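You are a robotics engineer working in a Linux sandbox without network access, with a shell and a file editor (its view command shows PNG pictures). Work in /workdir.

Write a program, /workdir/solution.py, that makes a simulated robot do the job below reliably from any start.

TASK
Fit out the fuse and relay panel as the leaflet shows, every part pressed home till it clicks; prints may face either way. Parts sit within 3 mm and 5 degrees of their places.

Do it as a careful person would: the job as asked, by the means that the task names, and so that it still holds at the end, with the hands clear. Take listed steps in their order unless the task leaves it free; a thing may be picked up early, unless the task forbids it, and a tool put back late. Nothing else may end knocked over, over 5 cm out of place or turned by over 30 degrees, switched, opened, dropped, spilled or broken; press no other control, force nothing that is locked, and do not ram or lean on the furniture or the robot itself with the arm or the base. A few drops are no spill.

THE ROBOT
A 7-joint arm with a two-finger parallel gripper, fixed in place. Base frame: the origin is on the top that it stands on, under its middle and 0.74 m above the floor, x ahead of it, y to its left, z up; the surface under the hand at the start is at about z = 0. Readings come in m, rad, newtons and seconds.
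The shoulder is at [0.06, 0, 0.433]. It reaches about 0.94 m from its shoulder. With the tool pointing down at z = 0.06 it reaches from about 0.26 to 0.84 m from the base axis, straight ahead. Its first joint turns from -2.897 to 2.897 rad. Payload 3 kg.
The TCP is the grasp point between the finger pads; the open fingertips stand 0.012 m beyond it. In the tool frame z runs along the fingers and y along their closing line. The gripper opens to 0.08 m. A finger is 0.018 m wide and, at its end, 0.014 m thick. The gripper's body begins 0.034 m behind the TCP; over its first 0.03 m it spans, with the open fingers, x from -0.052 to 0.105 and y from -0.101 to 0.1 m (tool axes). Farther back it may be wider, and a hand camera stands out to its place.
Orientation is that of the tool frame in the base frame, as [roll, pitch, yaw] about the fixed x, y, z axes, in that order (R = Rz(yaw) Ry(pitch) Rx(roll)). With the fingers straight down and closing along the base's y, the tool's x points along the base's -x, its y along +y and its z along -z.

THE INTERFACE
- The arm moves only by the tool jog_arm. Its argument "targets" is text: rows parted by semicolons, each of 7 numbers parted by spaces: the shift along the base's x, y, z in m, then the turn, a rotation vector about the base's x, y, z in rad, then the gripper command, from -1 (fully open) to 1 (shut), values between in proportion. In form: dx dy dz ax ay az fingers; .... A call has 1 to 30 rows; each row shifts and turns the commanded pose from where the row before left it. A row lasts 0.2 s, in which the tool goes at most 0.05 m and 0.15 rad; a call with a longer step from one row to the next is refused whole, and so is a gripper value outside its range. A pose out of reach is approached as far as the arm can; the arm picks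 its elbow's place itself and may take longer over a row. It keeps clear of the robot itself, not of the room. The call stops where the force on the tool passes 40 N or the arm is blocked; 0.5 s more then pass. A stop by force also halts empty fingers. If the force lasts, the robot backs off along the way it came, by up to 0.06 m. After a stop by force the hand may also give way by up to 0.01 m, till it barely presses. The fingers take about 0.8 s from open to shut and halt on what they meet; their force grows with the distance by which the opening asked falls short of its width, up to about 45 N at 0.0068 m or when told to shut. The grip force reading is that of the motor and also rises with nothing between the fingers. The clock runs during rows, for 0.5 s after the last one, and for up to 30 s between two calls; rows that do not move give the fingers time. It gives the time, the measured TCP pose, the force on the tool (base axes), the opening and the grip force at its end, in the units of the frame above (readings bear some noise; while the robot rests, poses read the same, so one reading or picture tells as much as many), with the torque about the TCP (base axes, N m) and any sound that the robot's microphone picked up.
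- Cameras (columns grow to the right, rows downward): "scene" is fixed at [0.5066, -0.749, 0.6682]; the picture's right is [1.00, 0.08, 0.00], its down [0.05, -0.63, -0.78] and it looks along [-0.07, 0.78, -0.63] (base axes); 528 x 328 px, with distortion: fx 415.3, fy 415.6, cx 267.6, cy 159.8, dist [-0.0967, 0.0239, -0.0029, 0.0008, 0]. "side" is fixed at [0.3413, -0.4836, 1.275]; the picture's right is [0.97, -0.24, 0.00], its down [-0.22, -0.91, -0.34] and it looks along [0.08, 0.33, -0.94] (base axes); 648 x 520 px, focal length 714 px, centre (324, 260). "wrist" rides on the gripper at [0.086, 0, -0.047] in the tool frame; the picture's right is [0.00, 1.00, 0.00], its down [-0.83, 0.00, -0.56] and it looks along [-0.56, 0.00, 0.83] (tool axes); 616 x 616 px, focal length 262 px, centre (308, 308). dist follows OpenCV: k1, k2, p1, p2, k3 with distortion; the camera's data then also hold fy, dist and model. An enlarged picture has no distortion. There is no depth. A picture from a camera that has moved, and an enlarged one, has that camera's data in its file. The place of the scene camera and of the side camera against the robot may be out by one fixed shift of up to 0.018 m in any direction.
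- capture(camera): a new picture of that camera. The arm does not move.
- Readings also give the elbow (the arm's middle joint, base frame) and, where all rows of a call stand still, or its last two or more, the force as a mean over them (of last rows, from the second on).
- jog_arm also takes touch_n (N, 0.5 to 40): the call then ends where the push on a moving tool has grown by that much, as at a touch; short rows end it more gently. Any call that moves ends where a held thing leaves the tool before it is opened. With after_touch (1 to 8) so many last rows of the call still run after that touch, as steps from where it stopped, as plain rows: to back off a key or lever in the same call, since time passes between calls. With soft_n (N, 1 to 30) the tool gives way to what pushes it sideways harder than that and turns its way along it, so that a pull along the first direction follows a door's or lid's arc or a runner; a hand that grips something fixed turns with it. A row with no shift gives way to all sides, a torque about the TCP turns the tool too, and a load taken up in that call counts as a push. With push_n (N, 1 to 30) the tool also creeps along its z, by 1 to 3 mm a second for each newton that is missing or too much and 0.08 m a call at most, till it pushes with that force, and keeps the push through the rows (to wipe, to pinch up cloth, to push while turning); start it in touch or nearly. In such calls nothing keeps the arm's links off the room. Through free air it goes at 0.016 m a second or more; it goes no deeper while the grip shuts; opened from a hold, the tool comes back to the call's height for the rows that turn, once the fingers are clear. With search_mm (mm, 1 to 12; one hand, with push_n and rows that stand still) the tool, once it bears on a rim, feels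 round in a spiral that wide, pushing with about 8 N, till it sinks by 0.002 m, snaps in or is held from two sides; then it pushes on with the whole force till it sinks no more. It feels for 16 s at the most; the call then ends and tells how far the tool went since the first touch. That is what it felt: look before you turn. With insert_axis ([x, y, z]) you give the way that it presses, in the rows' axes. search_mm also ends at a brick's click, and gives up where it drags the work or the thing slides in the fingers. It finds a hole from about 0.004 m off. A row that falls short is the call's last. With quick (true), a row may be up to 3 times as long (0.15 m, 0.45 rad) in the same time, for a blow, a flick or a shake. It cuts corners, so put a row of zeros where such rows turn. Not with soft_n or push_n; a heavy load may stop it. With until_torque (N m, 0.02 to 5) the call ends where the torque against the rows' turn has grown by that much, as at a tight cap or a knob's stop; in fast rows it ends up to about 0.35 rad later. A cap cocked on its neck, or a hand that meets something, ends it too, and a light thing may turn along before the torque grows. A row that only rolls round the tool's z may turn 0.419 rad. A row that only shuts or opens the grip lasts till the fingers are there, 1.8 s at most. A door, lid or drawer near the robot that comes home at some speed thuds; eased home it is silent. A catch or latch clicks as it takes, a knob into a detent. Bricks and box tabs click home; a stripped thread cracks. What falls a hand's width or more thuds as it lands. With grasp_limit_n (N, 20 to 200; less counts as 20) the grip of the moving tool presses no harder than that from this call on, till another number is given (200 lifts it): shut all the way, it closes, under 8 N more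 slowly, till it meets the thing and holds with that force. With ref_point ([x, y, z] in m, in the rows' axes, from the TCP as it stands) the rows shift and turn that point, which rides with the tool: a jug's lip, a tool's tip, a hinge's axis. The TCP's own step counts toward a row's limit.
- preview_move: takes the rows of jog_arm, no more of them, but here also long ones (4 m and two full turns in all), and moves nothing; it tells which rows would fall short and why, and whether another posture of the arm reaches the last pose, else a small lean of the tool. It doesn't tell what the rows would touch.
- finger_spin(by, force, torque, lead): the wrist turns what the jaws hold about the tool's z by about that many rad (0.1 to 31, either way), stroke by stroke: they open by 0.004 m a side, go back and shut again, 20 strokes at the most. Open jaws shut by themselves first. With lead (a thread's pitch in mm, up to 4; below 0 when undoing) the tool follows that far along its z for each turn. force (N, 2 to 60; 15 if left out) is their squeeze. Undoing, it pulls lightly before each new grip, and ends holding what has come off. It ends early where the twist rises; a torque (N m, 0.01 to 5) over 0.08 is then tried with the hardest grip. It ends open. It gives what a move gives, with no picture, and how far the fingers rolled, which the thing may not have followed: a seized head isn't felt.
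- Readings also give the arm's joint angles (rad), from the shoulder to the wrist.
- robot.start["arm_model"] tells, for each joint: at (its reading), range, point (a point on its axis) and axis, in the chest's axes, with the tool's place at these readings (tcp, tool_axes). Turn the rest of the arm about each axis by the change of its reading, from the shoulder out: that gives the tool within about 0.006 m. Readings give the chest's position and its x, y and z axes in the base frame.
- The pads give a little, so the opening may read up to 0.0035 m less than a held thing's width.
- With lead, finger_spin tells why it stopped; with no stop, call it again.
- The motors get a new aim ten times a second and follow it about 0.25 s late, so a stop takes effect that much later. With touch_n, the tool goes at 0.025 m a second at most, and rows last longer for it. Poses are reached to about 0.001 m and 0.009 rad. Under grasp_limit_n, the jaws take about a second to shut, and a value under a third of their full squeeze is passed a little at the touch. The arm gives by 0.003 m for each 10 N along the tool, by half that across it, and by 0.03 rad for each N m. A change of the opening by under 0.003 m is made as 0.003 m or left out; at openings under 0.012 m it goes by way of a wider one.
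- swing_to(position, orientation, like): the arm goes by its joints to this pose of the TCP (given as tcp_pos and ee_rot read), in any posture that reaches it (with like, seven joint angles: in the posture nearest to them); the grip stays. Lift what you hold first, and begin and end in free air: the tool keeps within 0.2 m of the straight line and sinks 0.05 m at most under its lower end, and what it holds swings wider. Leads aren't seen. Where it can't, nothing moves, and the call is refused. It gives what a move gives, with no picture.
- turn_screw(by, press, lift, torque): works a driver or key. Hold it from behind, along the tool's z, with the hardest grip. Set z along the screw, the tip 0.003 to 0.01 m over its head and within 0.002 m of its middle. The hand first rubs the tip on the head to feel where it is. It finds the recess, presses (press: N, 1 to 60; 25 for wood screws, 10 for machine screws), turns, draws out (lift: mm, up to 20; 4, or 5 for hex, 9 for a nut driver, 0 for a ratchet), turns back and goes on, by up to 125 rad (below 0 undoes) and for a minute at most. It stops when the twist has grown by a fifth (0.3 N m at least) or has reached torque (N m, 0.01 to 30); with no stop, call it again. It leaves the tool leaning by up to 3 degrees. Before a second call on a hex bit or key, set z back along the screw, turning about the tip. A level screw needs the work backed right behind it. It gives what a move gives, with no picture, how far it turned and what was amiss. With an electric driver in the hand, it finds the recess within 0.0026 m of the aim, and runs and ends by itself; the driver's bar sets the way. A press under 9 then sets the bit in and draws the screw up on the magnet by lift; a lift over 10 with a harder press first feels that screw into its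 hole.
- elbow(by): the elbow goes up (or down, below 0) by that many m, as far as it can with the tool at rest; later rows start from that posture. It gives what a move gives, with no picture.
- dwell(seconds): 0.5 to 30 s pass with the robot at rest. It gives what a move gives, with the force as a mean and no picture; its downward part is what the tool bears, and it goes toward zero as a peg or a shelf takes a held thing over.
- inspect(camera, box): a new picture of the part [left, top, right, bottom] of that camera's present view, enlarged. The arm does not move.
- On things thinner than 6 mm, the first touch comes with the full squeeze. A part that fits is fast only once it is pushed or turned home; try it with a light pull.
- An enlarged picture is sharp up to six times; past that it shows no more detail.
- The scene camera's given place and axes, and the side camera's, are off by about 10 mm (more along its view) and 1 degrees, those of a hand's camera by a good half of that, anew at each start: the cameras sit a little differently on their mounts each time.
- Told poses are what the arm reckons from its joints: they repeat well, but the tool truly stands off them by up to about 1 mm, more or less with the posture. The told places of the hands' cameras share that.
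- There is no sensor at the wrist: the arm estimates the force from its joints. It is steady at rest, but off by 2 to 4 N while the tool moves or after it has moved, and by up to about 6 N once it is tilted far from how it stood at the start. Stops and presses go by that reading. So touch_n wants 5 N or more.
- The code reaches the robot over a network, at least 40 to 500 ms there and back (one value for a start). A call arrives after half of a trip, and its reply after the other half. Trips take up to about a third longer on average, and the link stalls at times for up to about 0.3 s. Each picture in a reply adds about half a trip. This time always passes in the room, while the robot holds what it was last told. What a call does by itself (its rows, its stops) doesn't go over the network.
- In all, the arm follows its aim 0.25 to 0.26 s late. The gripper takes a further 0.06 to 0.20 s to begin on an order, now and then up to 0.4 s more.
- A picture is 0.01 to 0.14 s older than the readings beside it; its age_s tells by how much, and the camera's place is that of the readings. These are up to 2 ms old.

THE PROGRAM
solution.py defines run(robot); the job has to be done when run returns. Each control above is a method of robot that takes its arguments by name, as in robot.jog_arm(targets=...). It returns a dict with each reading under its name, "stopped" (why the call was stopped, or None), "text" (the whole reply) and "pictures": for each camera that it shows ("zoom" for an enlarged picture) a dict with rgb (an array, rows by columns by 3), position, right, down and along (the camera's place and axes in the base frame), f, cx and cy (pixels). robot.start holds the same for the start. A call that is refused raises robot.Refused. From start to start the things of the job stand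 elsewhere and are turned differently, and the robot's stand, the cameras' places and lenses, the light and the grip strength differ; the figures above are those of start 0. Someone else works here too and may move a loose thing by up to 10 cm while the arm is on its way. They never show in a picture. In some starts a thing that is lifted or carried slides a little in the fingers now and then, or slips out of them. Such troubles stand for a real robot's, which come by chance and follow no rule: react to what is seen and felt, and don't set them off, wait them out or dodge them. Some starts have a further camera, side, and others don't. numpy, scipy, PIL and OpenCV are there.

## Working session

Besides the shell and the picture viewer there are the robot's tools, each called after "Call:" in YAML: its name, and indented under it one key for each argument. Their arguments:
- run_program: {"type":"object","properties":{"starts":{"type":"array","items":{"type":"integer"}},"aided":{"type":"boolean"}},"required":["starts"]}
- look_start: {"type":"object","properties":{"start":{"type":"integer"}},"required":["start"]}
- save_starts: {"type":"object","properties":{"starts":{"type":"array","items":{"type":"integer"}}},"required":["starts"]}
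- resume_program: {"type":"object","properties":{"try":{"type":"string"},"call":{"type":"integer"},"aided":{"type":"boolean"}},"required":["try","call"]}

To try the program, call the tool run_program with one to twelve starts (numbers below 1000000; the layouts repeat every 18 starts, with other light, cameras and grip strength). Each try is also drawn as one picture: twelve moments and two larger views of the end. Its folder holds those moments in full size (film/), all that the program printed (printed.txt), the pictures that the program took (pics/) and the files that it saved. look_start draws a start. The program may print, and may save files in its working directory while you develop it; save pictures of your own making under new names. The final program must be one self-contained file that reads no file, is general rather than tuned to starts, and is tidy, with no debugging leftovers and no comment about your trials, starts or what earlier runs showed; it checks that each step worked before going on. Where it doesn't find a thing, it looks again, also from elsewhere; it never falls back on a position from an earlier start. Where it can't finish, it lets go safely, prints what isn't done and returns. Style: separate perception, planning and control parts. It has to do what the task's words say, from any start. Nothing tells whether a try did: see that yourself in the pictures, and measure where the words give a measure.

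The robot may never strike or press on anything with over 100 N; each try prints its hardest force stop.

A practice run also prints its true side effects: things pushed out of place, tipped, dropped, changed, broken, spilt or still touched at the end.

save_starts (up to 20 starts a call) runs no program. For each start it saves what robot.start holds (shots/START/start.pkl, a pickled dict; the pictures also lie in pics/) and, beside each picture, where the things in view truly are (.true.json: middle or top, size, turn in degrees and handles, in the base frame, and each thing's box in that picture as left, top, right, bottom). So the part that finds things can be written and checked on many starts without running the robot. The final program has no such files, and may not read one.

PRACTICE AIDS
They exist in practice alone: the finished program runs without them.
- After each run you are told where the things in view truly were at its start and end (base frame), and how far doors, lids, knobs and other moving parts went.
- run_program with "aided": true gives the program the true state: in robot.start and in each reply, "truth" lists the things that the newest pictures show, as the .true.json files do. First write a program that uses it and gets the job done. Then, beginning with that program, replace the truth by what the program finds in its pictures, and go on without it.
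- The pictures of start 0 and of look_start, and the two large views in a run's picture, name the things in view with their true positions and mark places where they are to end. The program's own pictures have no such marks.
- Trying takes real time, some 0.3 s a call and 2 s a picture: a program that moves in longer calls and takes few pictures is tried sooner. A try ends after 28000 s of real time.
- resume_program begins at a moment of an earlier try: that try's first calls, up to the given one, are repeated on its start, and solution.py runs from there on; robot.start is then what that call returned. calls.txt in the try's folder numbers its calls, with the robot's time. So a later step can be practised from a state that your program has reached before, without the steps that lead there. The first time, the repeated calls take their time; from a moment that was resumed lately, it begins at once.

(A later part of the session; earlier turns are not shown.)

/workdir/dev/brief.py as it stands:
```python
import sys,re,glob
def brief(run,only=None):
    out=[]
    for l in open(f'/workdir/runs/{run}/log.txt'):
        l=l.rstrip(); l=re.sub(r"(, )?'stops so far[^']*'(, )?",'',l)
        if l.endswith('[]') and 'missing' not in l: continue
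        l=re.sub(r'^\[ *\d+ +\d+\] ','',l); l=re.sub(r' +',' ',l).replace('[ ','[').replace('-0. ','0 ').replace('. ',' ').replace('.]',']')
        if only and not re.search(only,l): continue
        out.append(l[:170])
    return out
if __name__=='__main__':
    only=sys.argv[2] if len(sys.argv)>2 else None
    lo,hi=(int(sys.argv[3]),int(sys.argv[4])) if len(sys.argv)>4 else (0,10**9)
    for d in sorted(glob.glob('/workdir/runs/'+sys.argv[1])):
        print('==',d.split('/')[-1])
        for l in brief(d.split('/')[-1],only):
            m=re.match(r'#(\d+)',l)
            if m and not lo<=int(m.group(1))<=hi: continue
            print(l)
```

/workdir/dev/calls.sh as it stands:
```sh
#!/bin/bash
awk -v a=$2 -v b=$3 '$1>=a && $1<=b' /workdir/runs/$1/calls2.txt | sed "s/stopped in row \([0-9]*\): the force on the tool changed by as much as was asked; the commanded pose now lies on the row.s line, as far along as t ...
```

```bash
cd /workdir/dev; python3 brief.py '032_start70' '.' 84 135 | cut -c1-200; python3 brief.py '032_start72' '.' 515 790 | cut -c1-230;  python3 brief.py '032_start75' '.' 795 930 | cut -c1-200
```

```text
== 032_start70
#88 examine 20 A fuse True 0.73 [50.2 -199.4 2.3] [0 1 0.04] err [-0.5 0.7 0.3] tilt 88/87
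#88 take 20 A fuse FIT cost 3.1 lean 52->36 closing [1 0 -0] [0 12.7 13 ]
#93 sight 0.87 [-0.5 -0.3 0 ] 0.0
#94 down 0.2 [-0.9 0 0.7 0.1 0.1 -0.1]
#96 took 18.2 of 19.1
#102 panel [0.6 0.3 1.2 0.1 -0.1 0 ]
#104 held False [0 0.2 -0.5] [-0.4 0.1 -0.1] err [0.1 0.6 1.6] tilt 0/2
#105 enter [0.1 -0.3 0.6] F11
#108 travel TROUBLE there is no clear way
#108 press TROUBLE there is no clear way
#108 press
#122 examine 20 A fuse True 0.72 [-34.9 -23.2 47.7] [0 0 1] err [-0.7 -0.1 0.6] tilt 0/0
#122 take 20 A fuse FIT cost 0.8 lean 0->0 closing [0 1 0] [-0.5 0 10 ]
#126 sight 0.63 [0 -0.6 0 ] 0.5
#127 down 0.0 [-0.1 0.2 -0.4 0 -0.3 0.1]
#129 took 4.6 of 5.0
#131 panel [-0.4 -0.3 0.2 0 0 0 ]
#133 held False [0.2 0 0.4] [-0.2 -12.4 0.1] err [-1 -0.4 0.4] tilt 0/1
#134 enter [-0.1 0.7 0.6] F12
end 770 470976
== 032_start72
#520 examine lamp relay True 0.38 [175 71.9 10 ] [0 1 0] err [-1.7 0.2 0 ] tilt 90/91
#520 take lamp relay move cost 0.9 lean 0->0 closing [-1 0 -0] [0 5 20]
#526 sight 0.38 [-0.2 0.6 0 ] -0.3
#528 reach_down TROUBLE the fingers met something beside the lamp relay
#537 examine lamp relay True 0.36 [174.8 71.7 10 ] [0 1 0] err [-2 -0.8 0 ] tilt 90/91
#537 take lamp relay move cost 0.9 lean 0->0 closing [1 0 0] [0 11 14.5]
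#543 sight 0.39 [0 0.6 0 ] -0.2
#544 down 0.0 [0.2 0 -1 -0.2 -0.1 -0.1]
#546 took 23.0 of 24.0
#551 set down [200 -200 10]
#558 examine lamp relay True 0.41 [200.7 -201.1 10 ] [0 1 0] err [-0.9 -0.6 0 ] tilt 90/90
#558 take lamp relay FIT cost 3.9 lean 44->46 closing [1 0 -0] [0 5.7 38.5]
#564 sight 0.65 [0.2 0.5 0 ] -0.1
#565 down 0.1 [-0.7 0.1 0.9 0 0.1 0.1]
#567 took 22.7 of 24.0
#571 panel [0 0 0 0 0 -0]
#573 held False [-0.5 0.3 0.3] [0.3 0.8 0 ] err [-0.2 -0.1 -0.1] tilt 0/1
#575 jog_arm ['the tool went since the first touch: [-0.0004, 0.0024, -0.0011]']
#576 enter ![-3.1 0.1 2.4] F1 S[-4.8 -2 1.2] F10 [-8.1 -1.9 -0.1] F20
#585 jog_arm ['stopped in row 14: the force on the tool passed its limit at 41 N (the readings are from after the stop); the ']
#586 jog_arm ['stopped in row 15: the force on the tool passed its limit at 43 N (the readings are from after the stop); the ']
#587 jog_arm ['stopped in row 16: the force on the tool passed its limit at 41 N (the readings are from after the stop); the ']
#588 press TROUBLE the lamp relay did not go home
#588 press !10.1 F3 !10.0 F4 !10.1 F6 !9.7 F6 !9.6 F6
#596 examine lamp relay True 0.35 [-33.7 32.3 57.2] [-0.04 0.89 0.45] err [-3 -3 2.2] tilt 63/31
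#596 take lamp relay move cost 2.2 lean 30->3 closing [-1 0 -0] [0 5.4 31.8]
#601 sight 0.22 [0.9 0 0 ] 2.2
#602 down 0.0 [-0.1 -0.1 -0.8 -0.2 -0.1 -0.1]
#604 took 23.4 of 24.0
#611 set down [100 -200 10]
#620 examine lamp relay True 0.34 [101.5 -204.6 10 ] [0 1 0] err [-1.6 0.1 0 ] tilt 90/90
#620 take lamp relay FIT cost 3.9 lean 44->46 closing [1 0 0] [0 5.7 38.5]
#625 sight 0.68 [0.1 0 0 ] -0.3
#626 down -0.0 [-0.6 0.2 1 0.2 0 0 ]
#628 took 23.0 of 24.0
#633 panel [0 0 0 0 0 -0]
#636 jog_arm ['the tool went since the first touch: [0.0003, 0.0012, -0.0011]']
#637 enter [-2.4 -0.1 1.6] F13 S[-3.6 -0.5 0.4] F10 [-4.8 -0.3 0 ] F19
#646 jog_arm ['stopped in row 14: the force on the tool passed its limit at 43 N (the readings are from after the stop); the ']
#647 jog_arm ['stopped in row 14: the force on the tool passed its limit at 42 N (the readings are from after the stop); the ']
#648 jog_arm ['stopped in row 14: the force on the tool passed its limit at 41 N (the readings are from after the stop); the ']
#649 press TROUBLE the lamp relay did not go home
#649 press !9.9 F3 !9.9 F4 !10.1 F8 !9.8 F3 !9.7 F6
#657 examine lamp relay True 0.33 [-31.2 27.6 53.7] [0.34 0.05 0.94] err [-0.8 -3.9 -3.5] tilt 20/31
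#657 take lamp relay FIT cost 0.9 lean 15->5 closing [0 -1 -0] [2.9 0 24.1]
#661 sight 0.21 [-0.3 -2 0 ] -1.7
#663 reach_down TROUBLE the fingers met something beside the lamp relay
#673 examine lamp relay True 0.33 [-34 29.1 45 ] [0 1 0] err [0.7 -5.1 -8 ] tilt 90/31
#673 take lamp relay move cost 1.3 lean 0->0 closing [-1 0 -0] [0 15 15]
#677 sight TROUBLE the lamp relay is not where it was
#687 examine lamp relay True 0.30 [-35.4 30.4 45 ] [0 1 -0] err [0.6 -3.2 -8 ] tilt 90/31
#687 take lamp relay move cost 1.2 lean 0->0 closing [-1 0 -0] [0 15 15]
#690 sight 0.18 [-0.3 0.4 0 ] -0.7
#692 reach_down TROUBLE the fingers met something beside the lamp relay
#693 DOUBT lamp relay
#730 stock 2 missing [] off []
#739 examine lamp relay True 0.37 [-33.7 32.5 56.7] [-0.05 0.92 0.4 ] err [-3 -2.9 1.9] tilt 67/31
#747 examine lamp relay True 0.47 [-34.1 33.6 56.6] [-0.01 0.53 0.85] err [-1.2 -0.5 -0.3] tilt 32/31
#747 take lamp relay move cost 2.5 lean 52->6 closing [-1 0 -0] [0 6.1 32.8]
#752 sight 0.41 [0 0.3 0 ] 0.2
#753 down 0.0 [0.2 0.1 -0.6 -0.3 0 0 ]
#755 took 23.4 of 24.0
#761 set down [50 -120 10]
#769 examine lamp relay True 0.34 [49.9 -121 10 ] [0 1 0] err [-0.7 0.4 0 ] tilt 90/90
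#769 take lamp relay FIT cost 3.9 lean 44->46 closing [1 0 0] [0 5.7 38.5]
#774 sight 0.45 [0.2 0.3 0 ] 0.2
#775 down 0.3 [-1.4 0.1 0.3 -0.2 0.1 0 ]
#777 took 22.7 of 24.0
#782 panel [0.2 0.1 -0.4 0 0 0 ]
#784 enter [0.4 -0.4 0 ] F8
end 970 468552
== 032_start75
#795 set down [150 -160 8.5]
#802 examine test port bung True 0.52 [151.1 -158.8 8.5] [0 1 -0] err [0.2 0.6 0.2] tilt 90/90
#802 take test port bung FIT cost 2.1 lean 52->38 closing [1 0 0] [0 6.8 11.8]
#808 sight 0.57 [-0.5 0.1 0 ] -0.2
#809 down 0.6 [-1.1 0.1 0.4 0.1 0 -0.1]
#811 took 14.3 of 17.0
#815 panel [0.3 0 0.3 0 0.1 0 ]
#817 held False [0 -3.1 -1.2] [-0.8 0.1 0.1] err [0.3 0.4 1.3] tilt 0/0
#818 enter [0.1 0.4 0.3] F12
#825 press TROUBLE the test port bung did not go home
#825 press -5.0 F-2
#833 examine test port bung False 0.05 [79.3 -20 41.8] [0 0 1] err [-59.6 -1.7 30.5] tilt 0/180
#874 stock 2 missing [] off []
#881 examine test port bung True 0.38 [139.5 -17.3 10.6] [0 0 -1] err [0.6 1.1 -0.7] tilt 180/180
#881 take test port bung move cost 4.2 lean 0->44 closing [1 0 0] [0 -1.5 -7.7]
#886 sight 0.65 [-0.6 -1 0 ] -1.0
#887 down 0.0 [0 0.2 -0.8 0 0.1 0 ]
#889 took 13.9 of 17.0
#895 set down [150 -200 8.5]
#903 examine test port bung True 0.61 [155.6 -193.1 8.5] [0 1 -0] err [-0.2 0.3 0.2] tilt 90/90
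#903 take test port bung FIT cost 2.1 lean 52->38 closing [1 0 0] [0 6.8 11.8]
#909 sight 0.59 [-0.1 0 0 ] -0.2
#910 down 0.8 [-0.6 0.2 1.1 0.2 0 -0.1]
#912 took 14.3 of 17.0
#916 panel [0.4 -0.1 0.1 0 0.1 -0.1]
#918 held False [0 -3.2 0.8] [-0.5 0 0 ] err [0 0.6 -0.6] tilt 0/0
#919 enter [-0.3 0.6 0.5] F10
#926 DONE test port bung
#926 press -0.9 F9c
end 927 475632
```

```bash
cd /workdir/dev; bash calls.sh 032_start75 817 825 330; bash calls.sh 031_start85 862 868 330; bash calls.sh 032_start75 918 924 330; python3 brief.py '03[12]*' 'panel \[0 0 0 0 0' | grep -c panel;  python3 brief.py '03[12]*' ' panel \[' | grep -c panel
```

```text
818 1349.2 {'0 0 -0.004786 0 0 0 1.000000 x16', 'touch_n': 16} [0.534, 0.2572, 0.0512] [3.132, 0.671, -0.53] F [-4.2, -4.3, 11.5] w 0.0156 42.2 q [0.298, 0.897, 0.066, 1.772, 0.529, 1.011, -2.672] 0 []
819 1351.1 {'0 0 0 0 0 0 0.475000 x1', 'grasp_limit_n': 200} [0.5344, 0.257, 0.0522] [3.132, 0.671, -0.53] F [2.4, 0.4, -0.8] w 0.0207 0.1 q [0.297, 0.894, 0.066, 1.773, 0.527, 1.011, -2.67] 0 []
820 1353.1 {'0 0 0.005000 0 0 0 0.475000 x7'} [0.5346, 0.2566, 0.1602] [3.14, 0.663, -0.527] F [2.1, 0.2, -2.5] w 0.0205 0.0 q [0.274, 0.642, 0.082, 1.89, 0.496, 1.122, -2.601] 0 []
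821 1354.3 {'0 0 0 0 0 0 1.000000 x1', 'grasp_limit_n': 200} [0.5349, 0.2568, 0.1604] [3.14, 0.663, -0.525] F [2.5, 0.4, -2.7] w 0.0 32.7 q [0.274, 0.642, 0.082, 1.888, 0.496, 1.124, -2.601] 0 []
822 1356.0 swing_to {} [0.5288, 0.2603, 0.1712] [3.138, 0.002, 0.002] F [1.8, -0.2, -1.8] w 0.0 32.0 q [0.536, 0.426, -0.026, 2.258, 0.021, 0.461, -2.651] [0.51, 0.42, 0.0, 2.26, 0.0, 0.46, -2.64] []
823 1357.6 {'0 0 -0.016300 0 0 0 1.000000 x5'} [0.529, 0.26, 0.09] [3.138, 0.004, 0.0] F [0.0, 1.3, -0.4] w 0.0 32.3 q [0.513, 0.635, -0.005, 2.197, 0.005, 0.314, -2.639] 0 []
824 1362.0 {'0 0 -0.004000 0 0 0 1.000000 x19', 'touch_n': 36} [0.5291, 0.2606, 0.055] [3.138, 0.004, 0.0] F [1.9, -0.6, -2.0] w 0.0 32.0 q [0.506, 0.731, 0.0, 2.154, -0.005, 0.26, -2.63] 0 []
825 1364.1 {'0 0 0.005000 0 0 0 1.000000 x8'} [0.5291, 0.26, 0.1723] [3.14, 0.0, 0.0] F [0.4, -0.2, -1.8] w 0.0 32.2 q [0.504, 0.422, 0.002, 2.262, -0.005, 0.457, -2.632] 0 []
863 1296.6 {'0 0 -0.004786 0 0 0 1.000000 x16', 'touch_n': 16} [0.4843, 0.3069, 0.0522] [-3.142, 0.669, -0.524] F [-1.6, 3.0, 14.9] w 0.0157 36.0 q [0.237, 0.862, 0.248, 1.901, 0.464, 0.859, -2.569] 0 []
864 1298.4 {'0 0 0 0 0 0 0.475000 x1', 'grasp_limit_n': 200} [0.4842, 0.3069, 0.0526] [-3.142, 0.669, -0.524] F [1.1, 2.7, 2.8] w 0.0209 0.3 q [0.236, 0.86, 0.25, 1.902, 0.464, 0.859, -2.569] 0 []
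865 1300.3 {'0 0 0.005000 0 0 0 0.475000 x7'} [0.4845, 0.3052, 0.1609] [-3.142, 0.667, -0.526] F [1.7, 1.0, -0.1] w 0.0206 0.1 q [0.19, 0.6, 0.288, 2.016, 0.459, 0.991, -2.498] 0 []
866 1301.5 {'0 0 0 0 0 0 1.000000 x1', 'grasp_limit_n': 200} [0.4843, 0.3057, 0.1607] [3.14, 0.663, -0.525] F [2.2, 1.3, 1.3] w 0.0 28.2 q [0.192, 0.6, 0.288, 2.018, 0.457, 0.988, -2.494] 0 []
867 1303.0 swing_to {} [0.4789, 0.3093, 0.1715] [-3.142, -0.002, -0.002] F [1.1, 0.7, -1.6] w 0.0 28.3 q [0.637, 0.394, 0.0, 2.318, -0.002, 0.428, -2.503] [0.64, 0.39, -0.0, 2.32, -0.0, 0.43, -2.51] []
868 1304.6 {'0 0 -0.016300 0 0 0 1.000000 x5'} [0.4786, 0.3094, 0.0895] [-3.142, 0.0, -0.004] F [-0.3, -0.5, 1.9] w 0.0 28.1 q [0.623, 0.613, 0.01, 2.255, -0.024, 0.274, -2.485] 0 []
919 1472.0 {'0 0 -0.004786 0 0 0 1.000000 x16', 'touch_n': 16} [0.5343, 0.2567, 0.0504] [3.138, 0.669, -0.529] F [-3.8, -3.1, 10.2] w 0.0158 42.1 q [0.302, 0.897, 0.061, 1.773, 0.536, 1.007, -2.679] 0 []
920 1473.8 {'0 0 0 0 0 0 0.475000 x1', 'grasp_limit_n': 200} [0.5343, 0.2567, 0.0515] [3.138, 0.669, -0.527] F [2.3, 0.5, -2.4] w 0.0207 0.1 q [0.3, 0.894, 0.063, 1.775, 0.536, 1.009, -2.679] 0 []
921 1475.8 {'0 0 0.005000 0 0 0 0.475000 x7'} [0.535, 0.2568, 0.1611] [3.14, 0.664, -0.522] F [1.8, 1.6, -2.9] w 0.0207 0.1 q [0.279, 0.642, 0.077, 1.887, 0.496, 1.127, -2.604] 0 []
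922 1477.0 {'0 0 0 0 0 0 1.000000 x1', 'grasp_limit_n': 200} [0.5351, 0.2568, 0.1609] [3.14, 0.664, -0.522] F [2.2, 0.4, -0.7] w 0.0 32.5 q [0.279, 0.642, 0.077, 1.887, 0.496, 1.127, -2.604] 0 []
923 1478.7 swing_to {} [0.5292, 0.2605, 0.1715] [3.14, 0.0, 0.0] F [1.2, -0.1, -1.9] w 0.0 32.7 q [0.51, 0.426, -0.002, 2.258, -0.002, 0.457, -2.632] [0.51, 0.42, 0.0, 2.26, 0.0, 0.46, -2.64] []
924 1480.3 {'0 0 -0.016300 0 0 0 1.000000 x5'} [0.5298, 0.2598, 0.0903] [3.14, 0.002, -0.002] F [1.4, 0.2, -0.4] w 0.0 32.4 q [0.492, 0.635, 0.01, 2.197, -0.023, 0.311, -2.618] 0 []
42
164
```

```bash
cd /workdir/dev; wc -l src/*.py; cat src/00_head.py src/10_geometry.py src/15_shape.py src/20_kit.py
```

```text
    15 src/00_head.py
   148 src/10_geometry.py
    88 src/15_shape.py
   104 src/20_kit.py
   159 src/30_view.py
   119 src/32_scene.py
   280 src/34_fit.py
   167 src/36_survey.py
    74 src/40_bench.py
   168 src/50_arm.py
    42 src/55_views.py
   334 src/60_holds.py
   113 src/70_driver.py
   240 src/75_looking.py
   250 src/80_handling.py
    27 src/90_job.py
  2328 total
"""Fits out the fuse and relay panel."""
import contextlib
import copy
import itertools

import cv2
import numpy as np
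from numpy.linalg import inv, norm
from scipy import ndimage
from scipy.optimize import least_squares
from scipy.spatial import ConvexHull
from scipy.spatial.transform import Rotation

MM = 0.001
DEG = np.pi / 180
# ======================================================================================
# Geometry
# ======================================================================================

X, Y, Z = np.eye(3)
CORNERS = np.array(list(itertools.product((-1, 1), repeat=3)), float)


def unit(v):
    v = np.asarray(v, float)
    return v / np.linalg.norm(v, axis=-1, keepdims=True)


def pose(place=(0, 0, 0), axes=np.eye(3)):
    """A 4 x 4 pose, or a stack of them."""
    place, axes = np.asarray(place, float), np.asarray(axes, float)
    result = np.zeros(np.broadcast_shapes(place.shape[:-1], axes.shape[:-2]) + (4, 4))
    result[..., :3, :3], result[..., :3, 3], result[..., 3, 3] = axes, place, 1
    return result


def turn(vector):
    """The pose that turns by a rotation vector, or a stack of them."""
    vector = np.asarray(vector, float)
    axes = Rotation.from_rotvec(vector.reshape(-1, 3)).as_matrix()
    return pose(axes=axes.reshape(vector.shape[:-1] + (3, 3)))


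def flat_pose(x, y, yaw, z=0.0):
    return pose((x, y, z)) @ turn(Z * yaw)


def raised(frame, height):
    return pose(Z * height) @ frame


def nudged(frame, step):
    """The frame after a shift step[:3] and a turn step[3:], both in its own axes."""
    step = np.asarray(step, float)
    return frame @ pose(step[..., :3]) @ turn(step[..., 3:])


def apply(frame, points):
    return points @ np.swapaxes(frame[..., :3, :3], -1, -2) + frame[..., None, :3, 3]


def difference(goal, frame):
    """The shift and the rotation vector, in base axes, that take frame to goal."""
    spin = goal[..., :3, :3] @ np.swapaxes(frame[..., :3, :3], -1, -2)
    return goal[..., :3, 3] - frame[..., :3, 3], Rotation.from_matrix(spin).as_rotvec()


def swing_between(start, end):
    """The rotation vector of the shortest turn from one direction to another."""
    across = np.cross(unit(start), unit(end))
    return across / max(norm(across), 1e-9) * np.arctan2(norm(across), unit(start) @ unit(end))


def heading(vector):
    return np.arctan2(vector[..., 1], vector[..., 0])


def wrapped(angle):
    return (angle + np.pi) % (2 * np.pi) - np.pi


class Boxes:
    """A set of oriented boxes."""

    def __init__(self, frames=(), halves=()):
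        self.frames = np.array(frames, float).reshape(-1, 4, 4)
        self.halves = np.array(halves, float).reshape(-1, 3)

    @classmethod
    def spanning(cls, *spans):
        """Boxes along the axes, each given as x0, x1, y0, y1, z0, z1 in millimetres."""
        spans = np.array(spans, float).reshape(-1, 3, 2) * MM
        return cls(pose(spans.mean(2)), np.abs(spans[..., 1] - spans[..., 0]) / 2)

    def __add__(self, other):
        return Boxes(np.concatenate([self.frames, other.frames]),
                     np.concatenate([self.halves, other.halves]))

    def __getitem__(self, which):
        return Boxes(self.frames[which], self.halves[which])

    def __len__(self):
        return len(self.halves)

    def at(self, frame):
        return Boxes(frame @ self.frames, self.halves)

    def grown(self, margin):
        return Boxes(self.frames, self.halves + margin)

    def corners(self):
        return apply(self.frames, CORNERS * self.halves[:, None])

    def distances(self, points):
        """From each of the points (..., 3) to each box."""
        local = np.einsum('...i,mij->...mj', points, self.frames[:, :3, :3], optimize=True)
        local -= np.einsum('mi,mij->mj', self.frames[:, :3, 3], self.frames[:, :3, :3])
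        return np.linalg.norm(np.maximum(np.abs(local) - self.halves, 0), axis=-1)

    def near(self, place, reach):
        return self[self.distances(place) < reach]

    def crossings(self, points, rays):
        """How far along each ray its line enters and leaves each box; it enters later if it misses."""
        axes = self.frames[:, :3, :3].transpose(1, 0, 2).reshape(3, -1)
        local = (points @ axes).reshape(len(points), len(self), 3) - np.einsum(
            'mi,mij->mj', self.frames[:, :3, 3], self.frames[:, :3, :3])
        slope = 1 / ((rays @ axes).reshape(len(rays), len(self), 3) + 1e-12)
        middle, spread = -local * slope, self.halves * np.abs(slope)
        return (middle - spread).max(axis=2), (middle + spread).min(axis=2)

    def block(self, points, rays):
        """Which of the rays from the points meet a box."""
        enter, leave = self.crossings(points, rays)
        return np.any((enter < leave) & (leave > 0), axis=1)

    def clearance(self, body, frames, horizon=0.03):
        """The least gap between these boxes and the boxes of body, at each of its frames."""
        if len(frames) > 300:
            return np.concatenate([self.clearance(body, some, horizon) for some in np.array_split(frames, 2)])
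        moved = frames[:, None] @ body.frames
        result = np.full(len(frames), horizon)
        radius = np.linalg.norm(body.halves, axis=1)
        n, k, m = np.nonzero(self.distances(moved[..., :3, 3]) - radius[:, None] < horizon)
        np.minimum.at(result, n, box_gaps(moved[n, k], body.halves[k], self.frames[m], self.halves[m]))
        return result


def box_gaps(frame_a, half_a, frame_b, half_b):
    """The widest gap along a separating axis for pairs of boxes; below zero where they overlap."""
    back = np.swapaxes(frame_a[:, :3, :3], 1, 2)
    spin = back @ frame_b[:, :3, :3]
    shift = np.einsum('nij,nj->ni', back, frame_b[:, :3, 3] - frame_a[:, :3, 3])
    size = np.abs(spin)
    faces_a = np.abs(shift) - half_a - np.einsum('nij,nj->ni', size, half_b)
    faces_b = np.abs(np.einsum('ni,nij->nj', shift, spin)) - half_b - np.einsum('ni,nij->nj', half_a, size)
    one, two = [1, 2, 0], [2, 0, 1]
    edges = (np.abs(shift[:, two, None] * spin[:, one] - shift[:, one, None] * spin[:, two])
             - half_a[:, one, None] * size[:, two] - half_a[:, two, None] * size[:, one]
             - half_b[:, None, one] * size[:, :, two] - half_b[:, None, two] * size[:, :, one])
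    sine = np.sqrt(np.maximum(1 - spin ** 2, 1e-12))
    edges = np.where(sine > 0.02, edges / sine, -1).reshape(-1, 9)
    return np.concatenate([faces_a, faces_b, edges], axis=1).max(axis=1)
class Shape:
    """A thing made of convex pieces, each given by its corners, and points along their edges."""

    def __init__(self, body, pins=(), spacing=2 * MM):
        pieces = [*body, *pins]
        hulls = [ConvexHull(corners) for corners in pieces]
        self.planes = [np.unique(hull.equations.round(7), axis=0) for hull in hulls]
        self.solid = Boxes.spanning(*[np.transpose([hull.min_bound, hull.max_bound]) / MM for hull in hulls])
        self.body, self.corners = self.solid[:len(body)], np.concatenate(pieces)
        low, high = np.concatenate(body).min(axis=0), np.concatenate(body).max(axis=0)
        self.size, self.middle = high - low, (low + high) / 2
        rows = [(*row, n >= len(body)) for n, hull in enumerate(hulls) for row in edge_points(hull, spacing)]
        points, _, ones, twos, _ = map(np.array, zip(*rows))
        probes = points + unit(ones + twos) * 0.15 * MM
        free = np.all([np.any(probes @ planes[:, :3].T + planes[:, 3] > 0, axis=1) for planes in self.planes], axis=0)
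        self.points, self.alongs, self.ones, self.twos, self.on_pin = (np.array(item)[free] for item in zip(*rows))
        self.sharp = (np.sum(self.ones * self.twos, axis=1) < 0.9) & ~self.on_pin

    def bearing(self, axis):
        """The middle and the half sides of the patch that a finger bears on, as it closes along an axis."""
        heights = self.corners @ np.abs(axis)
        patch = self.corners[heights < heights.min() + 0.6 * MM]
        return (patch.max(axis=0) + patch.min(axis=0)) / 2, np.maximum(np.ptp(patch, axis=0) / 2, 1.2 * MM)

    def edges(self, eye):
        """The edges seen from an eye: places, directions along and across, which are outlines, which pins."""
        rays = unit(eye - self.points)
        one, two = np.sum(self.ones * rays, axis=1) > 0, np.sum(self.twos * rays, axis=1) > 0
        seen = np.flatnonzero(((one != two) | (one & self.sharp)) & (np.abs(np.sum(self.alongs * rays, axis=1)) < 0.93))
        rays, places, alongs = rays[seen], self.points[seen], self.alongs[seen]
        outward, across = unit(self.ones + self.twos)[seen], unit(np.cross(alongs, rays))
        across *= np.sign(np.sum(across * outward, axis=1))[:, None]
        rim = (one != two)[seen]
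        probes = places + (across * rim[:, None] + outward) * 0.1 * MM
        bare = np.ones(len(seen), bool)
        for planes in self.planes:
            slope = rays @ planes[:, :3].T + 1e-12
            reach = -(probes @ planes[:, :3].T + planes[:, 3]) / slope
            enter, leave = np.where(slope < 0, reach, -1).max(axis=1), np.where(slope > 0, reach, 1).min(axis=1)
            rim &= enter > leave
            bare &= (enter > leave) | (leave < 0)
        return places[bare], alongs[bare], across[bare], rim[bare], self.on_pin[seen][bare]


class ClearBox(Shape):
    """A long, clear box, of which only the face toward the eye shows well."""

    def edges(self, eye):
        toward = (eye - self.middle) * [0, 1, 1]
        facing = np.sign(toward) * (np.arange(3) == np.abs(toward).argmax())
        seen = (self.ones + self.twos) @ facing > 0.9
        places, alongs, outward = self.points[seen], self.alongs[seen], (self.ones + self.twos)[seen] - facing
        across = unit(np.cross(alongs, eye - places))
        across *= np.sign(np.sum(across * outward, axis=1))[:, None]
        return places, alongs, across, np.ones(len(places), bool), np.zeros(len(places), bool)


def edge_points(hull, spacing):
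    """Points on a hull's edges, each with the edge's direction and the normals of its two faces."""
    normals = hull.equations[:, :3]
    for face, corner in np.ndindex(len(normals), 3):
        other = hull.neighbors[face, corner]
        if face < other and normals[face] @ normals[other] < 0.999:
            a, b = hull.points[np.delete(hull.simplices[face], corner)]
            count = int(norm(b - a) / spacing + 0.3)
            for n in range(count):
                yield a + (b - a) * (n + 0.5) / count, unit(b - a), normals[face], normals[other]


def cuboid(width, depth, low, high, x=0.0, y=0.0):
    """Corners, from sizes in millimetres."""
    return (CORNERS * [width, depth, high - low] / 2 + [x, y, (low + high) / 2]) * MM


def bevelled(width, depth, low, high, bevel):
    return np.concatenate([cuboid(width, depth - 2 * bevel, low + bevel, high - bevel),
                           cuboid(width - 2 * bevel, depth, low + bevel, high - bevel),
                           cuboid(width - 2 * bevel, depth - 2 * bevel, low, high)])


def blade(width, length, x, y):
    return np.concatenate([cuboid(width, 0.7, 2 - length, 0, x, y), cuboid(width - 1.7, 0.7, -length, 0, x, y)])


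def turned(*rings):
    """Corners of a round piece, from the radius and the height of each ring in millimetres."""
    angles = np.arange(24) * np.pi / 12
    return np.array([(r * np.cos(a), r * np.sin(a), z) for r, z in rings for a in angles]) * MM
# ======================================================================================
# The kit. The panel's frame lies on the table under its middle; x runs along the fuse
# row toward the test port and y toward the relay row.
# ======================================================================================

DECK = 35 * MM

# The white words on the panel: where their ink is centred, and its spread along x and y.
LABELS = np.array([
    (-72.45, 11.56, 5.34, 1.16), (-33.93, 11.46, 4.31, 1.04), (5.98, 8.34, 5.76, 1.11),
    (58.80, 10.49, 8.08, 1.17), (51.65, -33.05, 5.50, 1.23), (78.74, -33.81, 3.96, 1.22),
    (-73.12, -46.43, 2.54, 1.98), (-54.18, -45.81, 2.00, 2.09), (-35.21, -46.12, 2.53, 2.07),
    (-16.29, -46.25, 2.66, 2.05), (2.89, -46.25, 2.86, 2.03), (21.67, -46.18, 2.96, 2.00)]) * MM

PANEL = Boxes.spanning(
    (-111.5, 111.5, -62, 62, 0, 8), (-93.7, 93.7, -51.8, 51.8, 0, 35), (-82.5, 31.5, -36, -10, 0, 37.3),
    (-87, -57, 15, 41, 0, 45.5), (-49, -19, 15, 41, 0, 45.5), (-10, 22, 12, 44, 0, 45.5),
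    (33, 85, 14, 42, 0, 45.5), (40, 64, -29.5, -10.5, 0, 45.5),
    (94, 110, -42, 58, 0, 22), (56, 100, 50, 67, 0, 28),
    *[(x - 5, x + 5, y - 5, y + 5, 0, 13) for x in (-104, 104) for y in (-54, 54)])

# The leaflet's frame lies under the middle of its foot.
PAGE = Shape([apply(turn(-X * 29 * DEG), cuboid(421, 2, 3, 304, y=1))], (), 12 * MM)
LEAFLET = Boxes.spanning((-213, 213, -2, 170, 0, 306)).at(turn(-X * 29 * DEG))

BOARDS = [Shape([cuboid(170, 140, 0, 8)] + [cuboid(*size, 7.5, height, *place) for size, place in holders], (), 6 * MM)
          for height, holders in (
              (17, [((11.5, 23.3), (x, y)) for x in (-55, 0, 55) for y in (-1, -45)]),
              (19, [((47.6, 23.6), (-40, 36)), ((27.6, 27.6), (50, 36)), ((15.5, 15.5), (8, 0)),
                    ((25.6, 21.6), (-55, -42)), ((19.6, 14.6), (0, -42)), ((25.6, 21.6), (55, -42))]))]


class Kind:
    """A part of the kit. Its frame lies where its pins leave it, with z toward its head.

    It meets its socket at the height entry over its home, and is let go at the height proud.
    """

    def __init__(self, name, shape, hue, home, entry, proud, faintest):
        self.name, self.shape, self.hue, self.faintest = name, shape, np.array(hue), faintest
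        self.entry, self.proud = entry * MM, proud * MM
        self.home = flat_pose(home[0] * MM, home[1] * MM, home[3] * DEG, home[2] * MM)


def block(width, depth, height, blades, bevel=1.0):
    """A relay or the like, with blades at these places across its depth."""
    return Shape([bevelled(width, depth, 0, height, bevel)], [blade(6.3, 9, 0, y) for y in blades], 2.5 * MM)


FUSE = Shape([bevelled(19.1, 5, 9.7, 12.5, 0.5), bevelled(18.4, 4.2, 0, 10.2, 0.5)],
             [blade(5.3, 6.5, x, 0) for x in (-4.65, 4.65)], 1.6 * MM)
RELAY = block(24, 20, 28, (-4.8, 4.8))
BUNG = Shape([turned((8.5, 0), (8.5, 11.1), (7, 13.3)), turned((4.5, 0), (4.5, -6.5), (3.3, -8))], (), 1.5 * MM)
COVER = ClearBox([cuboid(121, 33, 0, 20)], (), 3 * MM)

# In the order of the leaflet's steps, the fuses of each step from the middle of the row outward,
# which leaves the leaning hand room. A hue is log(red / green) and log(blue / green), less the table's.
KIT = [
    Kind('20 A fuse', FUSE, (0.2, -2.0), (-35, -23, 36.2, 90), 7.6, 4, 0.28),
    Kind('10 A fuse', FUSE, (1.41, -0.01), (-54, -23, 36.2, 90), 7.6, 4, 0.28),
    Kind('5 A fuse', FUSE, (0.08, -0.16), (-73, -23, 36.2, 90), 7.6, 4, 0.28),
    Kind('15 A fuse', FUSE, (-0.68, 0.84), (-16, -23, 36.2, 90), 7.6, 4, 0.28),
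    Kind('7.5 A fuse', FUSE, (0.38, -0.35), (3, -23, 36.2, 90), 7.6, 4, 0.28),
    Kind('30 A fuse', FUSE, (-1.01, -0.49), (22, -23, 36.2, 90), 7.6, 4, 0.28),
    Kind('fuse cover', COVER, (-0.1, 0.12), (-25.5, -23, 35, 0), 14, 1, 0.055),
    Kind('starter relay', RELAY, (0.77, -0.97), (-72, 28, 35, 0), 10.5, 5, 0.2),
    Kind('lamp relay', RELAY, (-0.06, 0.14), (-34, 28, 35, 0), 10.5, 5, 0.13),
    Kind('flasher unit', block(26, 26, 34, (-5.8, 5.8), 1.5), (-0.02, 0.08), (6, 28, 35, 0), 10.5, 5, 0.13),
    Kind('ignition unit', block(46, 22, 42, (-4.6, 0, 4.6)), (-0.6, 0.81), (59, 28, 35, 0), 10.5, 5, 0.22),
    Kind('diode block', block(18, 13, 26, (-2.85, 2.85)), (-0.95, -0.47), (52, -20, 35, 0), 10.5, 5, 0.22),
    Kind('test port bung', BUNG, (1.2, 0.02), (79, -20, 35, 0), 8, 4, 0.25)]
GREY = np.array([-0.06, 0.14])


def middle(shape, frame):
    return frame[..., :3, :3] @ shape.middle + frame[..., :3, 3]


def moved(shape, frame, move):
    """A shape's pose after a move about its middle, in its own axes."""
    return nudged(frame @ pose(shape.middle), move) @ pose(-shape.middle)


def squared(shape, frame):
    """The same pose, with a round part rolled so that its x is level."""
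    return frame @ turn(Z * (heading(frame[2, :2]) - np.pi / 2)) if shape is BUNG else frame


def underside(shape, frame):
    return apply(frame, shape.corners)[:, 2].min()


def lowered(shape, frame, floor):
    return pose(Z * (floor - underside(shape, frame))) @ frame


def laid(shape, frame, floor):
    """The pose nearest to a given one at which a shape rests on a level floor."""
    frame = squared(shape, frame)
    up = frame[2, :3]
    face = np.sign(up) * (np.arange(3) == np.abs(up).argmax())
    if shape is FUSE and face[1]:
        face = face + 0.042 * Z
    return lowered(shape, moved(shape, frame, [0, 0, 0, *swing_between(face, up)]), floor)
```

```bash
cd /workdir/dev; cat src/30_view.py src/32_scene.py
```

```text
# ======================================================================================
# Perception: pictures
# ======================================================================================

TO_TONE = np.array([[1 / 3, 1, 0], [1 / 3, -1, -1], [1 / 3, 0, 1]], np.float32)


class Mount:
    """Where the wrist camera sits on the tool: as told, and by how much that is out."""

    def __init__(self):
        self.samples = []
        self.error = np.eye(4)

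    def note(self, tool, camera):
        self.samples.append(inv(tool) @ camera)

    def told(self):
        samples = np.array(self.samples)
        return pose(samples[:, :3, 3].mean(0), Rotation.from_matrix(samples[:, :3, :3]).mean().as_matrix())

    def true(self):
        return self.told() @ self.error


class View:
    """A picture with its camera."""

    def __init__(self, picture, mount=None):
        self.rgb = np.asarray(picture['rgb'])
        axes = np.transpose([picture['right'], picture['down'], picture['along']])
        self.told = pose(picture['position'], Rotation.from_matrix(axes).as_matrix())
        self.focal = np.array([picture['f'], picture.get('fy', picture['f'])])
        self.centre = np.array([picture['cx'], picture['cy']]) - 0.5
        self.lens = picture.get('dist')
        self.mount = mount
        self.blurred = {}
        self.hidden = np.zeros(self.rgb.shape[:2], bool)

    @property
    def frame(self):
        return self.told if self.mount is None else self.told @ self.mount.error

    @property
    def eye(self):
        return self.frame[:3, 3]

    def project(self, points):
        """Columns and rows of points (..., 3); far outside the picture for those behind it."""
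        frame = self.frame
        local = (points - frame[:3, 3]) @ frame[:3, :3]
        flat = local[..., :2] / np.maximum(local[..., 2:], 1e-3)
        if self.lens is not None:
            k1, k2, p1, p2, k3 = self.lens
            x, y = np.moveaxis(np.clip(flat, -1, 1), -1, 0)
            r = x * x + y * y
            gain = 1 + r * (k1 + r * (k2 + r * k3))
            flat = np.stack([x * gain + 2 * p1 * x * y + p2 * (r + 2 * x * x),
                             y * gain + 2 * p2 * x * y + p1 * (r + 2 * y * y)], axis=-1)
        return np.where(local[..., 2:] > 1e-3, flat * self.focal + self.centre, -1e4)

    def rays(self, pixels):
        flat = (np.asarray(pixels, float) - self.centre) / self.focal
        return np.concatenate([flat, np.ones_like(flat[..., :1])], axis=-1) @ self.frame[:3, :3].T

    def pixel_size(self, place):
        return (place - self.eye) @ self.frame[:3, 2] / self.focal[0]

    def tones(self, pixels, softness):
        """Log brightness and hue at pixels, after a blur of about so many of them; nan where unseen."""
        octave = int(np.clip(np.round(2 * np.log2(max(softness, 0.7))), -1, 6))
        if octave not in self.blurred:
            self.blurred[octave] = np.dstack([cv2.GaussianBlur(self.rgb, (0, 0), 2 ** (octave / 2)),
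                                              np.where(self.hidden, 0, 255).astype(np.uint8)])
        values = read(self.blurred[octave], pixels)
        tones = np.log(values[..., :3] + np.float32(3)) @ TO_TONE
        tones[values[..., 3] < 255] = np.nan
        return tones

    def hide(self, boxes):
        """From now on leave out what these boxes cover, and no more."""
        rows, columns = np.indices(np.array(self.hidden.shape) // 6) * 6 + 3
        rays = self.rays(np.column_stack([columns.ravel(), rows.ravel()]))
        covered = ndimage.binary_dilation(boxes.block(self.eye + 0 * rays, rays).reshape(rows.shape))
        self.hidden = cv2.resize(covered.astype(np.uint8), self.hidden.shape[::-1]) > 0
        self.blurred = {}

    def window(self, grid):
        """The rows and columns of a grid that the picture takes in, or None."""
        pixels = self.project(grid.points[::4, ::4])
        inside = np.all((pixels > 0) & (pixels < self.hidden.shape[::-1]), axis=2)
        if not inside.any():
            return None
        spans = (np.flatnonzero(inside.any(axis=axis)) * 4 for axis in (1, 0))
        return tuple(slice(max(span[0] - 4, 0), span[-1] + 5) for span in spans)

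    def shows(self, points, blockers):
        """Which of the points (n, 3) lie in the picture with none of the blockers before them."""
        pixels = self.project(points)
        inside = np.all((pixels > 2) & (pixels < np.array(self.rgb.shape[1::-1]) - 3), axis=1)
        inside[inside] = ~self.hidden[tuple(pixels[inside, ::-1].astype(int).T)]
        return inside & ~blockers.block(points, self.eye - points)

    def sample(self, image, points, outside=np.nan):
        """The values of an image of this view at the places where the points show."""
        return read(np.asarray(image, np.float32), self.project(points), outside)


def read(image, pixels, outside=0):
    """The values of an image at columns and rows (..., 2)."""
    flat = pixels.reshape(-1, 2).astype(np.float32)
    sheet = np.pad(flat, ((0, -len(flat) % 512), (0, 0))).reshape(-1, 512, 2)
    values = cv2.remap(image, sheet, None, cv2.INTER_LINEAR,
                       borderMode=cv2.BORDER_CONSTANT, borderValue=(outside,) * 4)
    return values.reshape((-1,) + image.shape[2:])[:len(flat)].reshape(pixels.shape[:-1] + image.shape[2:])


class Grid:
    """A raster of points in the x-y plane of a frame."""

    def __init__(self, frame, half_x, half_y, step):
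        self.frame, self.step = frame, step
        self.middle = np.round(np.array([half_x, half_y]) / step).astype(int)
        rows, columns = np.indices(2 * self.middle[::-1] + 1)
        self.points = self.place(np.stack([columns, rows], axis=-1))

    def place(self, cells):
        local = (np.asarray(cells) - self.middle) * self.step
        return local @ self.frame[:3, :2].T + self.frame[:3, 3]

    def cell(self, points):
        return (points - self.frame[:3, 3]) @ self.frame[:3, :2] / self.step + self.middle


def blur(image, sigma):
    return cv2.GaussianBlur(np.asarray(image, np.float32), (0, 0), sigma)


def best_match(grid, evidence, pattern, reach, yaws):
    """The level pose at which a pattern fits layers of evidence on a grid best, and the score.

    pattern(x, y) gives a weight for each layer at places in the thing's own frame.
    """
    local = Grid(np.eye(4), reach, reach, grid.step).points
    best = (-np.inf, None)
    for yaw in yaws:
        x, y, _ = np.moveaxis(local @ turn(Z * yaw)[:3, :3], -1, 0)
        score = sum(cv2.filter2D(np.asarray(layer, np.float32), -1, np.asarray(weights, np.float32),
                                 borderType=cv2.BORDER_CONSTANT)
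                    for layer, weights in zip(evidence, pattern(x, y)))
        _, top, _, cell = cv2.minMaxLoc(score)
        if top > best[0]:
            best = (top, pose(grid.place(cell), grid.frame[:3, :3]) @ turn(Z * yaw))
    return best[1], best[0]


def region(mask):
    """Weights that take the mean over a mask."""
    return mask / max(mask.sum(), 1)
# ======================================================================================
# Perception: the panel and the other large things
# ======================================================================================

def spot_panel(views):
    """The rough pose of the panel: a dark block on a light table, with the leaflet behind it."""
    grid = Grid(pose((0.4, 0, 0.025)), 0.6, 0.9, 0.006)
    levels = []
    for view in views:
        level = view.sample(np.log(view.rgb.mean(axis=2) + 4), grid.points)
        levels.append(level - np.nanmedian(level))
    darkness = np.mean([np.nan_to_num(np.clip(-level, 0, 1.1), nan=0.4) for level in levels], axis=0)

    def pattern(x, y):
        inside = (np.abs(x) < 0.092) & (np.abs(y) < 0.05)
        beside = (np.abs(x) < 0.1) & (np.abs(np.abs(y) - 0.09) < 0.015)
        ends = (np.abs(np.abs(x) - 0.125) < 0.012) & (np.abs(y) < 0.06)
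        return [region(inside) - 0.6 * region(beside) - 0.4 * region(ends)]

    frame, _ = best_match(grid, [darkness], pattern, 0.16, np.arange(0, 180, 5) * DEG)
    frame[2, 3] = 0
    return frame


def label_places():
    return np.column_stack([LABELS[:, :2], np.full(len(LABELS), DECK)])


def label_halves():
    return 1.75 * LABELS[:, 2:] + 0.6 * MM


def ink(view, grid):
    """Small bright marks on a dark ground, seen on a grid."""
    grey = view.sample(view.rgb.mean(axis=2), grid.points, outside=0)
    size = int(8 * MM / grid.step) | 1
    ground = cv2.morphologyEx(grey, cv2.MORPH_OPEN, np.ones((size, size), np.uint8))
    return grey - ground, ground


def align_labels(view, panel, reach, yaws):
    """The pose near a rough one at which the labels show in a view, and how well they do."""
    grid = Grid(panel @ pose(Z * DECK), 0.1 + reach, 0.06 + reach, 0.8 * MM)
    marks, ground = ink(view, grid)
    evidence = np.clip(marks / (ground + 10), 0, 1.5) * (ground < 0.7 * np.median(view.rgb.mean(axis=2)) + 30)

    def pattern(x, y):
        offsets = np.abs(np.stack([x, y], axis=-1)[:, :, None] - LABELS[:, :2]) - label_halves()
        beyond = offsets.max(axis=3).min(axis=2)
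        return [region(beyond < 0) - region((beyond > 0.8 * MM) & (beyond < 3 * MM))]

    frame, score = best_match(grid, [evidence], pattern, 0.105, yaws)
    return frame @ pose(-Z * DECK), score


def find_labels(view, panel, blockers):
    """The pixels of the labels in a view, given the panel within a few mm; nan where unseen."""
    pixels = np.full((len(LABELS), 2), np.nan)
    for n, (place, half) in enumerate(zip(label_places(), label_halves())):
        frame = panel @ pose(place)
        outline = apply(frame, CORNERS[::2] * [*half, 0])
        rays = outline[:, None] + unit(view.eye - outline)[:, None] * np.arange(2, 90, 2)[:, None] * MM
        seen = view.project(outline)
        if seen.min() < 3 or seen.max() > len(view.rgb) - 4 or blockers.distances(rays).min() == 0:
            continue
        grid = Grid(frame, half[0] + 8 * MM, half[1] + 8 * MM, 0.2 * MM)
        marks, _ = ink(view, grid)
        local = apply(inv(frame), grid.points)[..., :2]
        filled = cv2.blur(marks, tuple((2 * half / grid.step).astype(int) | 1))
        middle = local.reshape(-1, 2)[np.argmax(filled * (np.abs(local).max(axis=2) < 4 * MM))]
        for _ in range(3):
            window = np.all(np.abs(local - middle) < half + 0.9 * MM, axis=2)
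            weights = np.clip(marks[window] / (np.percentile(marks[window], 97) + 1) - 0.3, 1e-6, 0.5)
            middle = np.average(local[window], axis=0, weights=weights)
        spread = np.sqrt(np.average((local[window] - middle) ** 2, axis=0, weights=weights))
        if np.all(np.abs(spread - LABELS[n, 2:]) < 0.08 * LABELS[n, 2:] + 0.1 * MM):
            pixels[n] = view.project(apply(frame, np.array([[*middle, 0]])))[0]
    return pixels


def label_errors(view, pixels, panel, shake):
    """How far the labels seen lie from those of the panel, in mm at their distance.

    The camera is taken to stand off its place by shake (mm and mrad), which counts as an error too.
    """
    local = apply(inv(nudged(view.frame, shake * MM)) @ panel, label_places())
    errors = (local[:, :2] / local[:, 2:] - (pixels - view.centre) / view.focal) * local[:, 2:] / MM
    return np.concatenate([errors[~np.isnan(pixels[:, 0])].ravel(), shake * [0.25, 0.25, 0.25, 0.1, 0.1, 0.1]])


def sight_panel(view, panel, blockers):
    """The panel's pose as the arm reckons places in the posture of a view; None if too few labels show."""
    pixels = find_labels(view, panel, blockers)
    if np.sum(~np.isnan(pixels[:, 0])) < 3:
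        return None
    shake = least_squares(lambda values: label_errors(view, pixels, panel, values), np.zeros(6), loss='cauchy', f_scale=0.3).x
    return view.frame @ inv(nudged(view.frame, shake * MM)) @ panel


def calibrate(views, panel, mount):
    """Finds the camera's error on its mount along with the panel's pose; gives that and the misfit."""
    def state(values):
        mount.error = nudged(np.eye(4), values[:6] * MM)
        return nudged(panel, np.array([*values[6:9], 0, 0, values[9]]) * MM)

    def errors(values):
        frame = state(values)
        shakes = values[10:].reshape(-1, 6)
        seen = [label_errors(view, pixels, frame, shake) for view, pixels, shake in zip(views, found, shakes)]
        return np.concatenate(seen + [values[:6] * 0.006, values[8:9] * 0.1])

    values = np.zeros(10 + 6 * len(views))
    rough = [align_labels(view, panel, 0.035, np.arange(-3, 4, 1.5) * DEG)[0] for view in views]
    for loss, scale in (('soft_l1', 1.0), ('cauchy', 0.15)):
        found = [find_labels(view, frame, PANEL.at(frame)) for view, frame in zip(views, rough)]
        values = least_squares(errors, values, loss=loss, f_scale=scale, ftol=1e-5).x
        rough = [state(values)] * len(views)
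    seen = sum(np.sum(~np.isnan(pixels[:, 0])) >= 6 for pixels in found)
    return rough[0], np.percentile(np.abs(errors(values)), 85) * MM if seen >= 4 else np.inf
```

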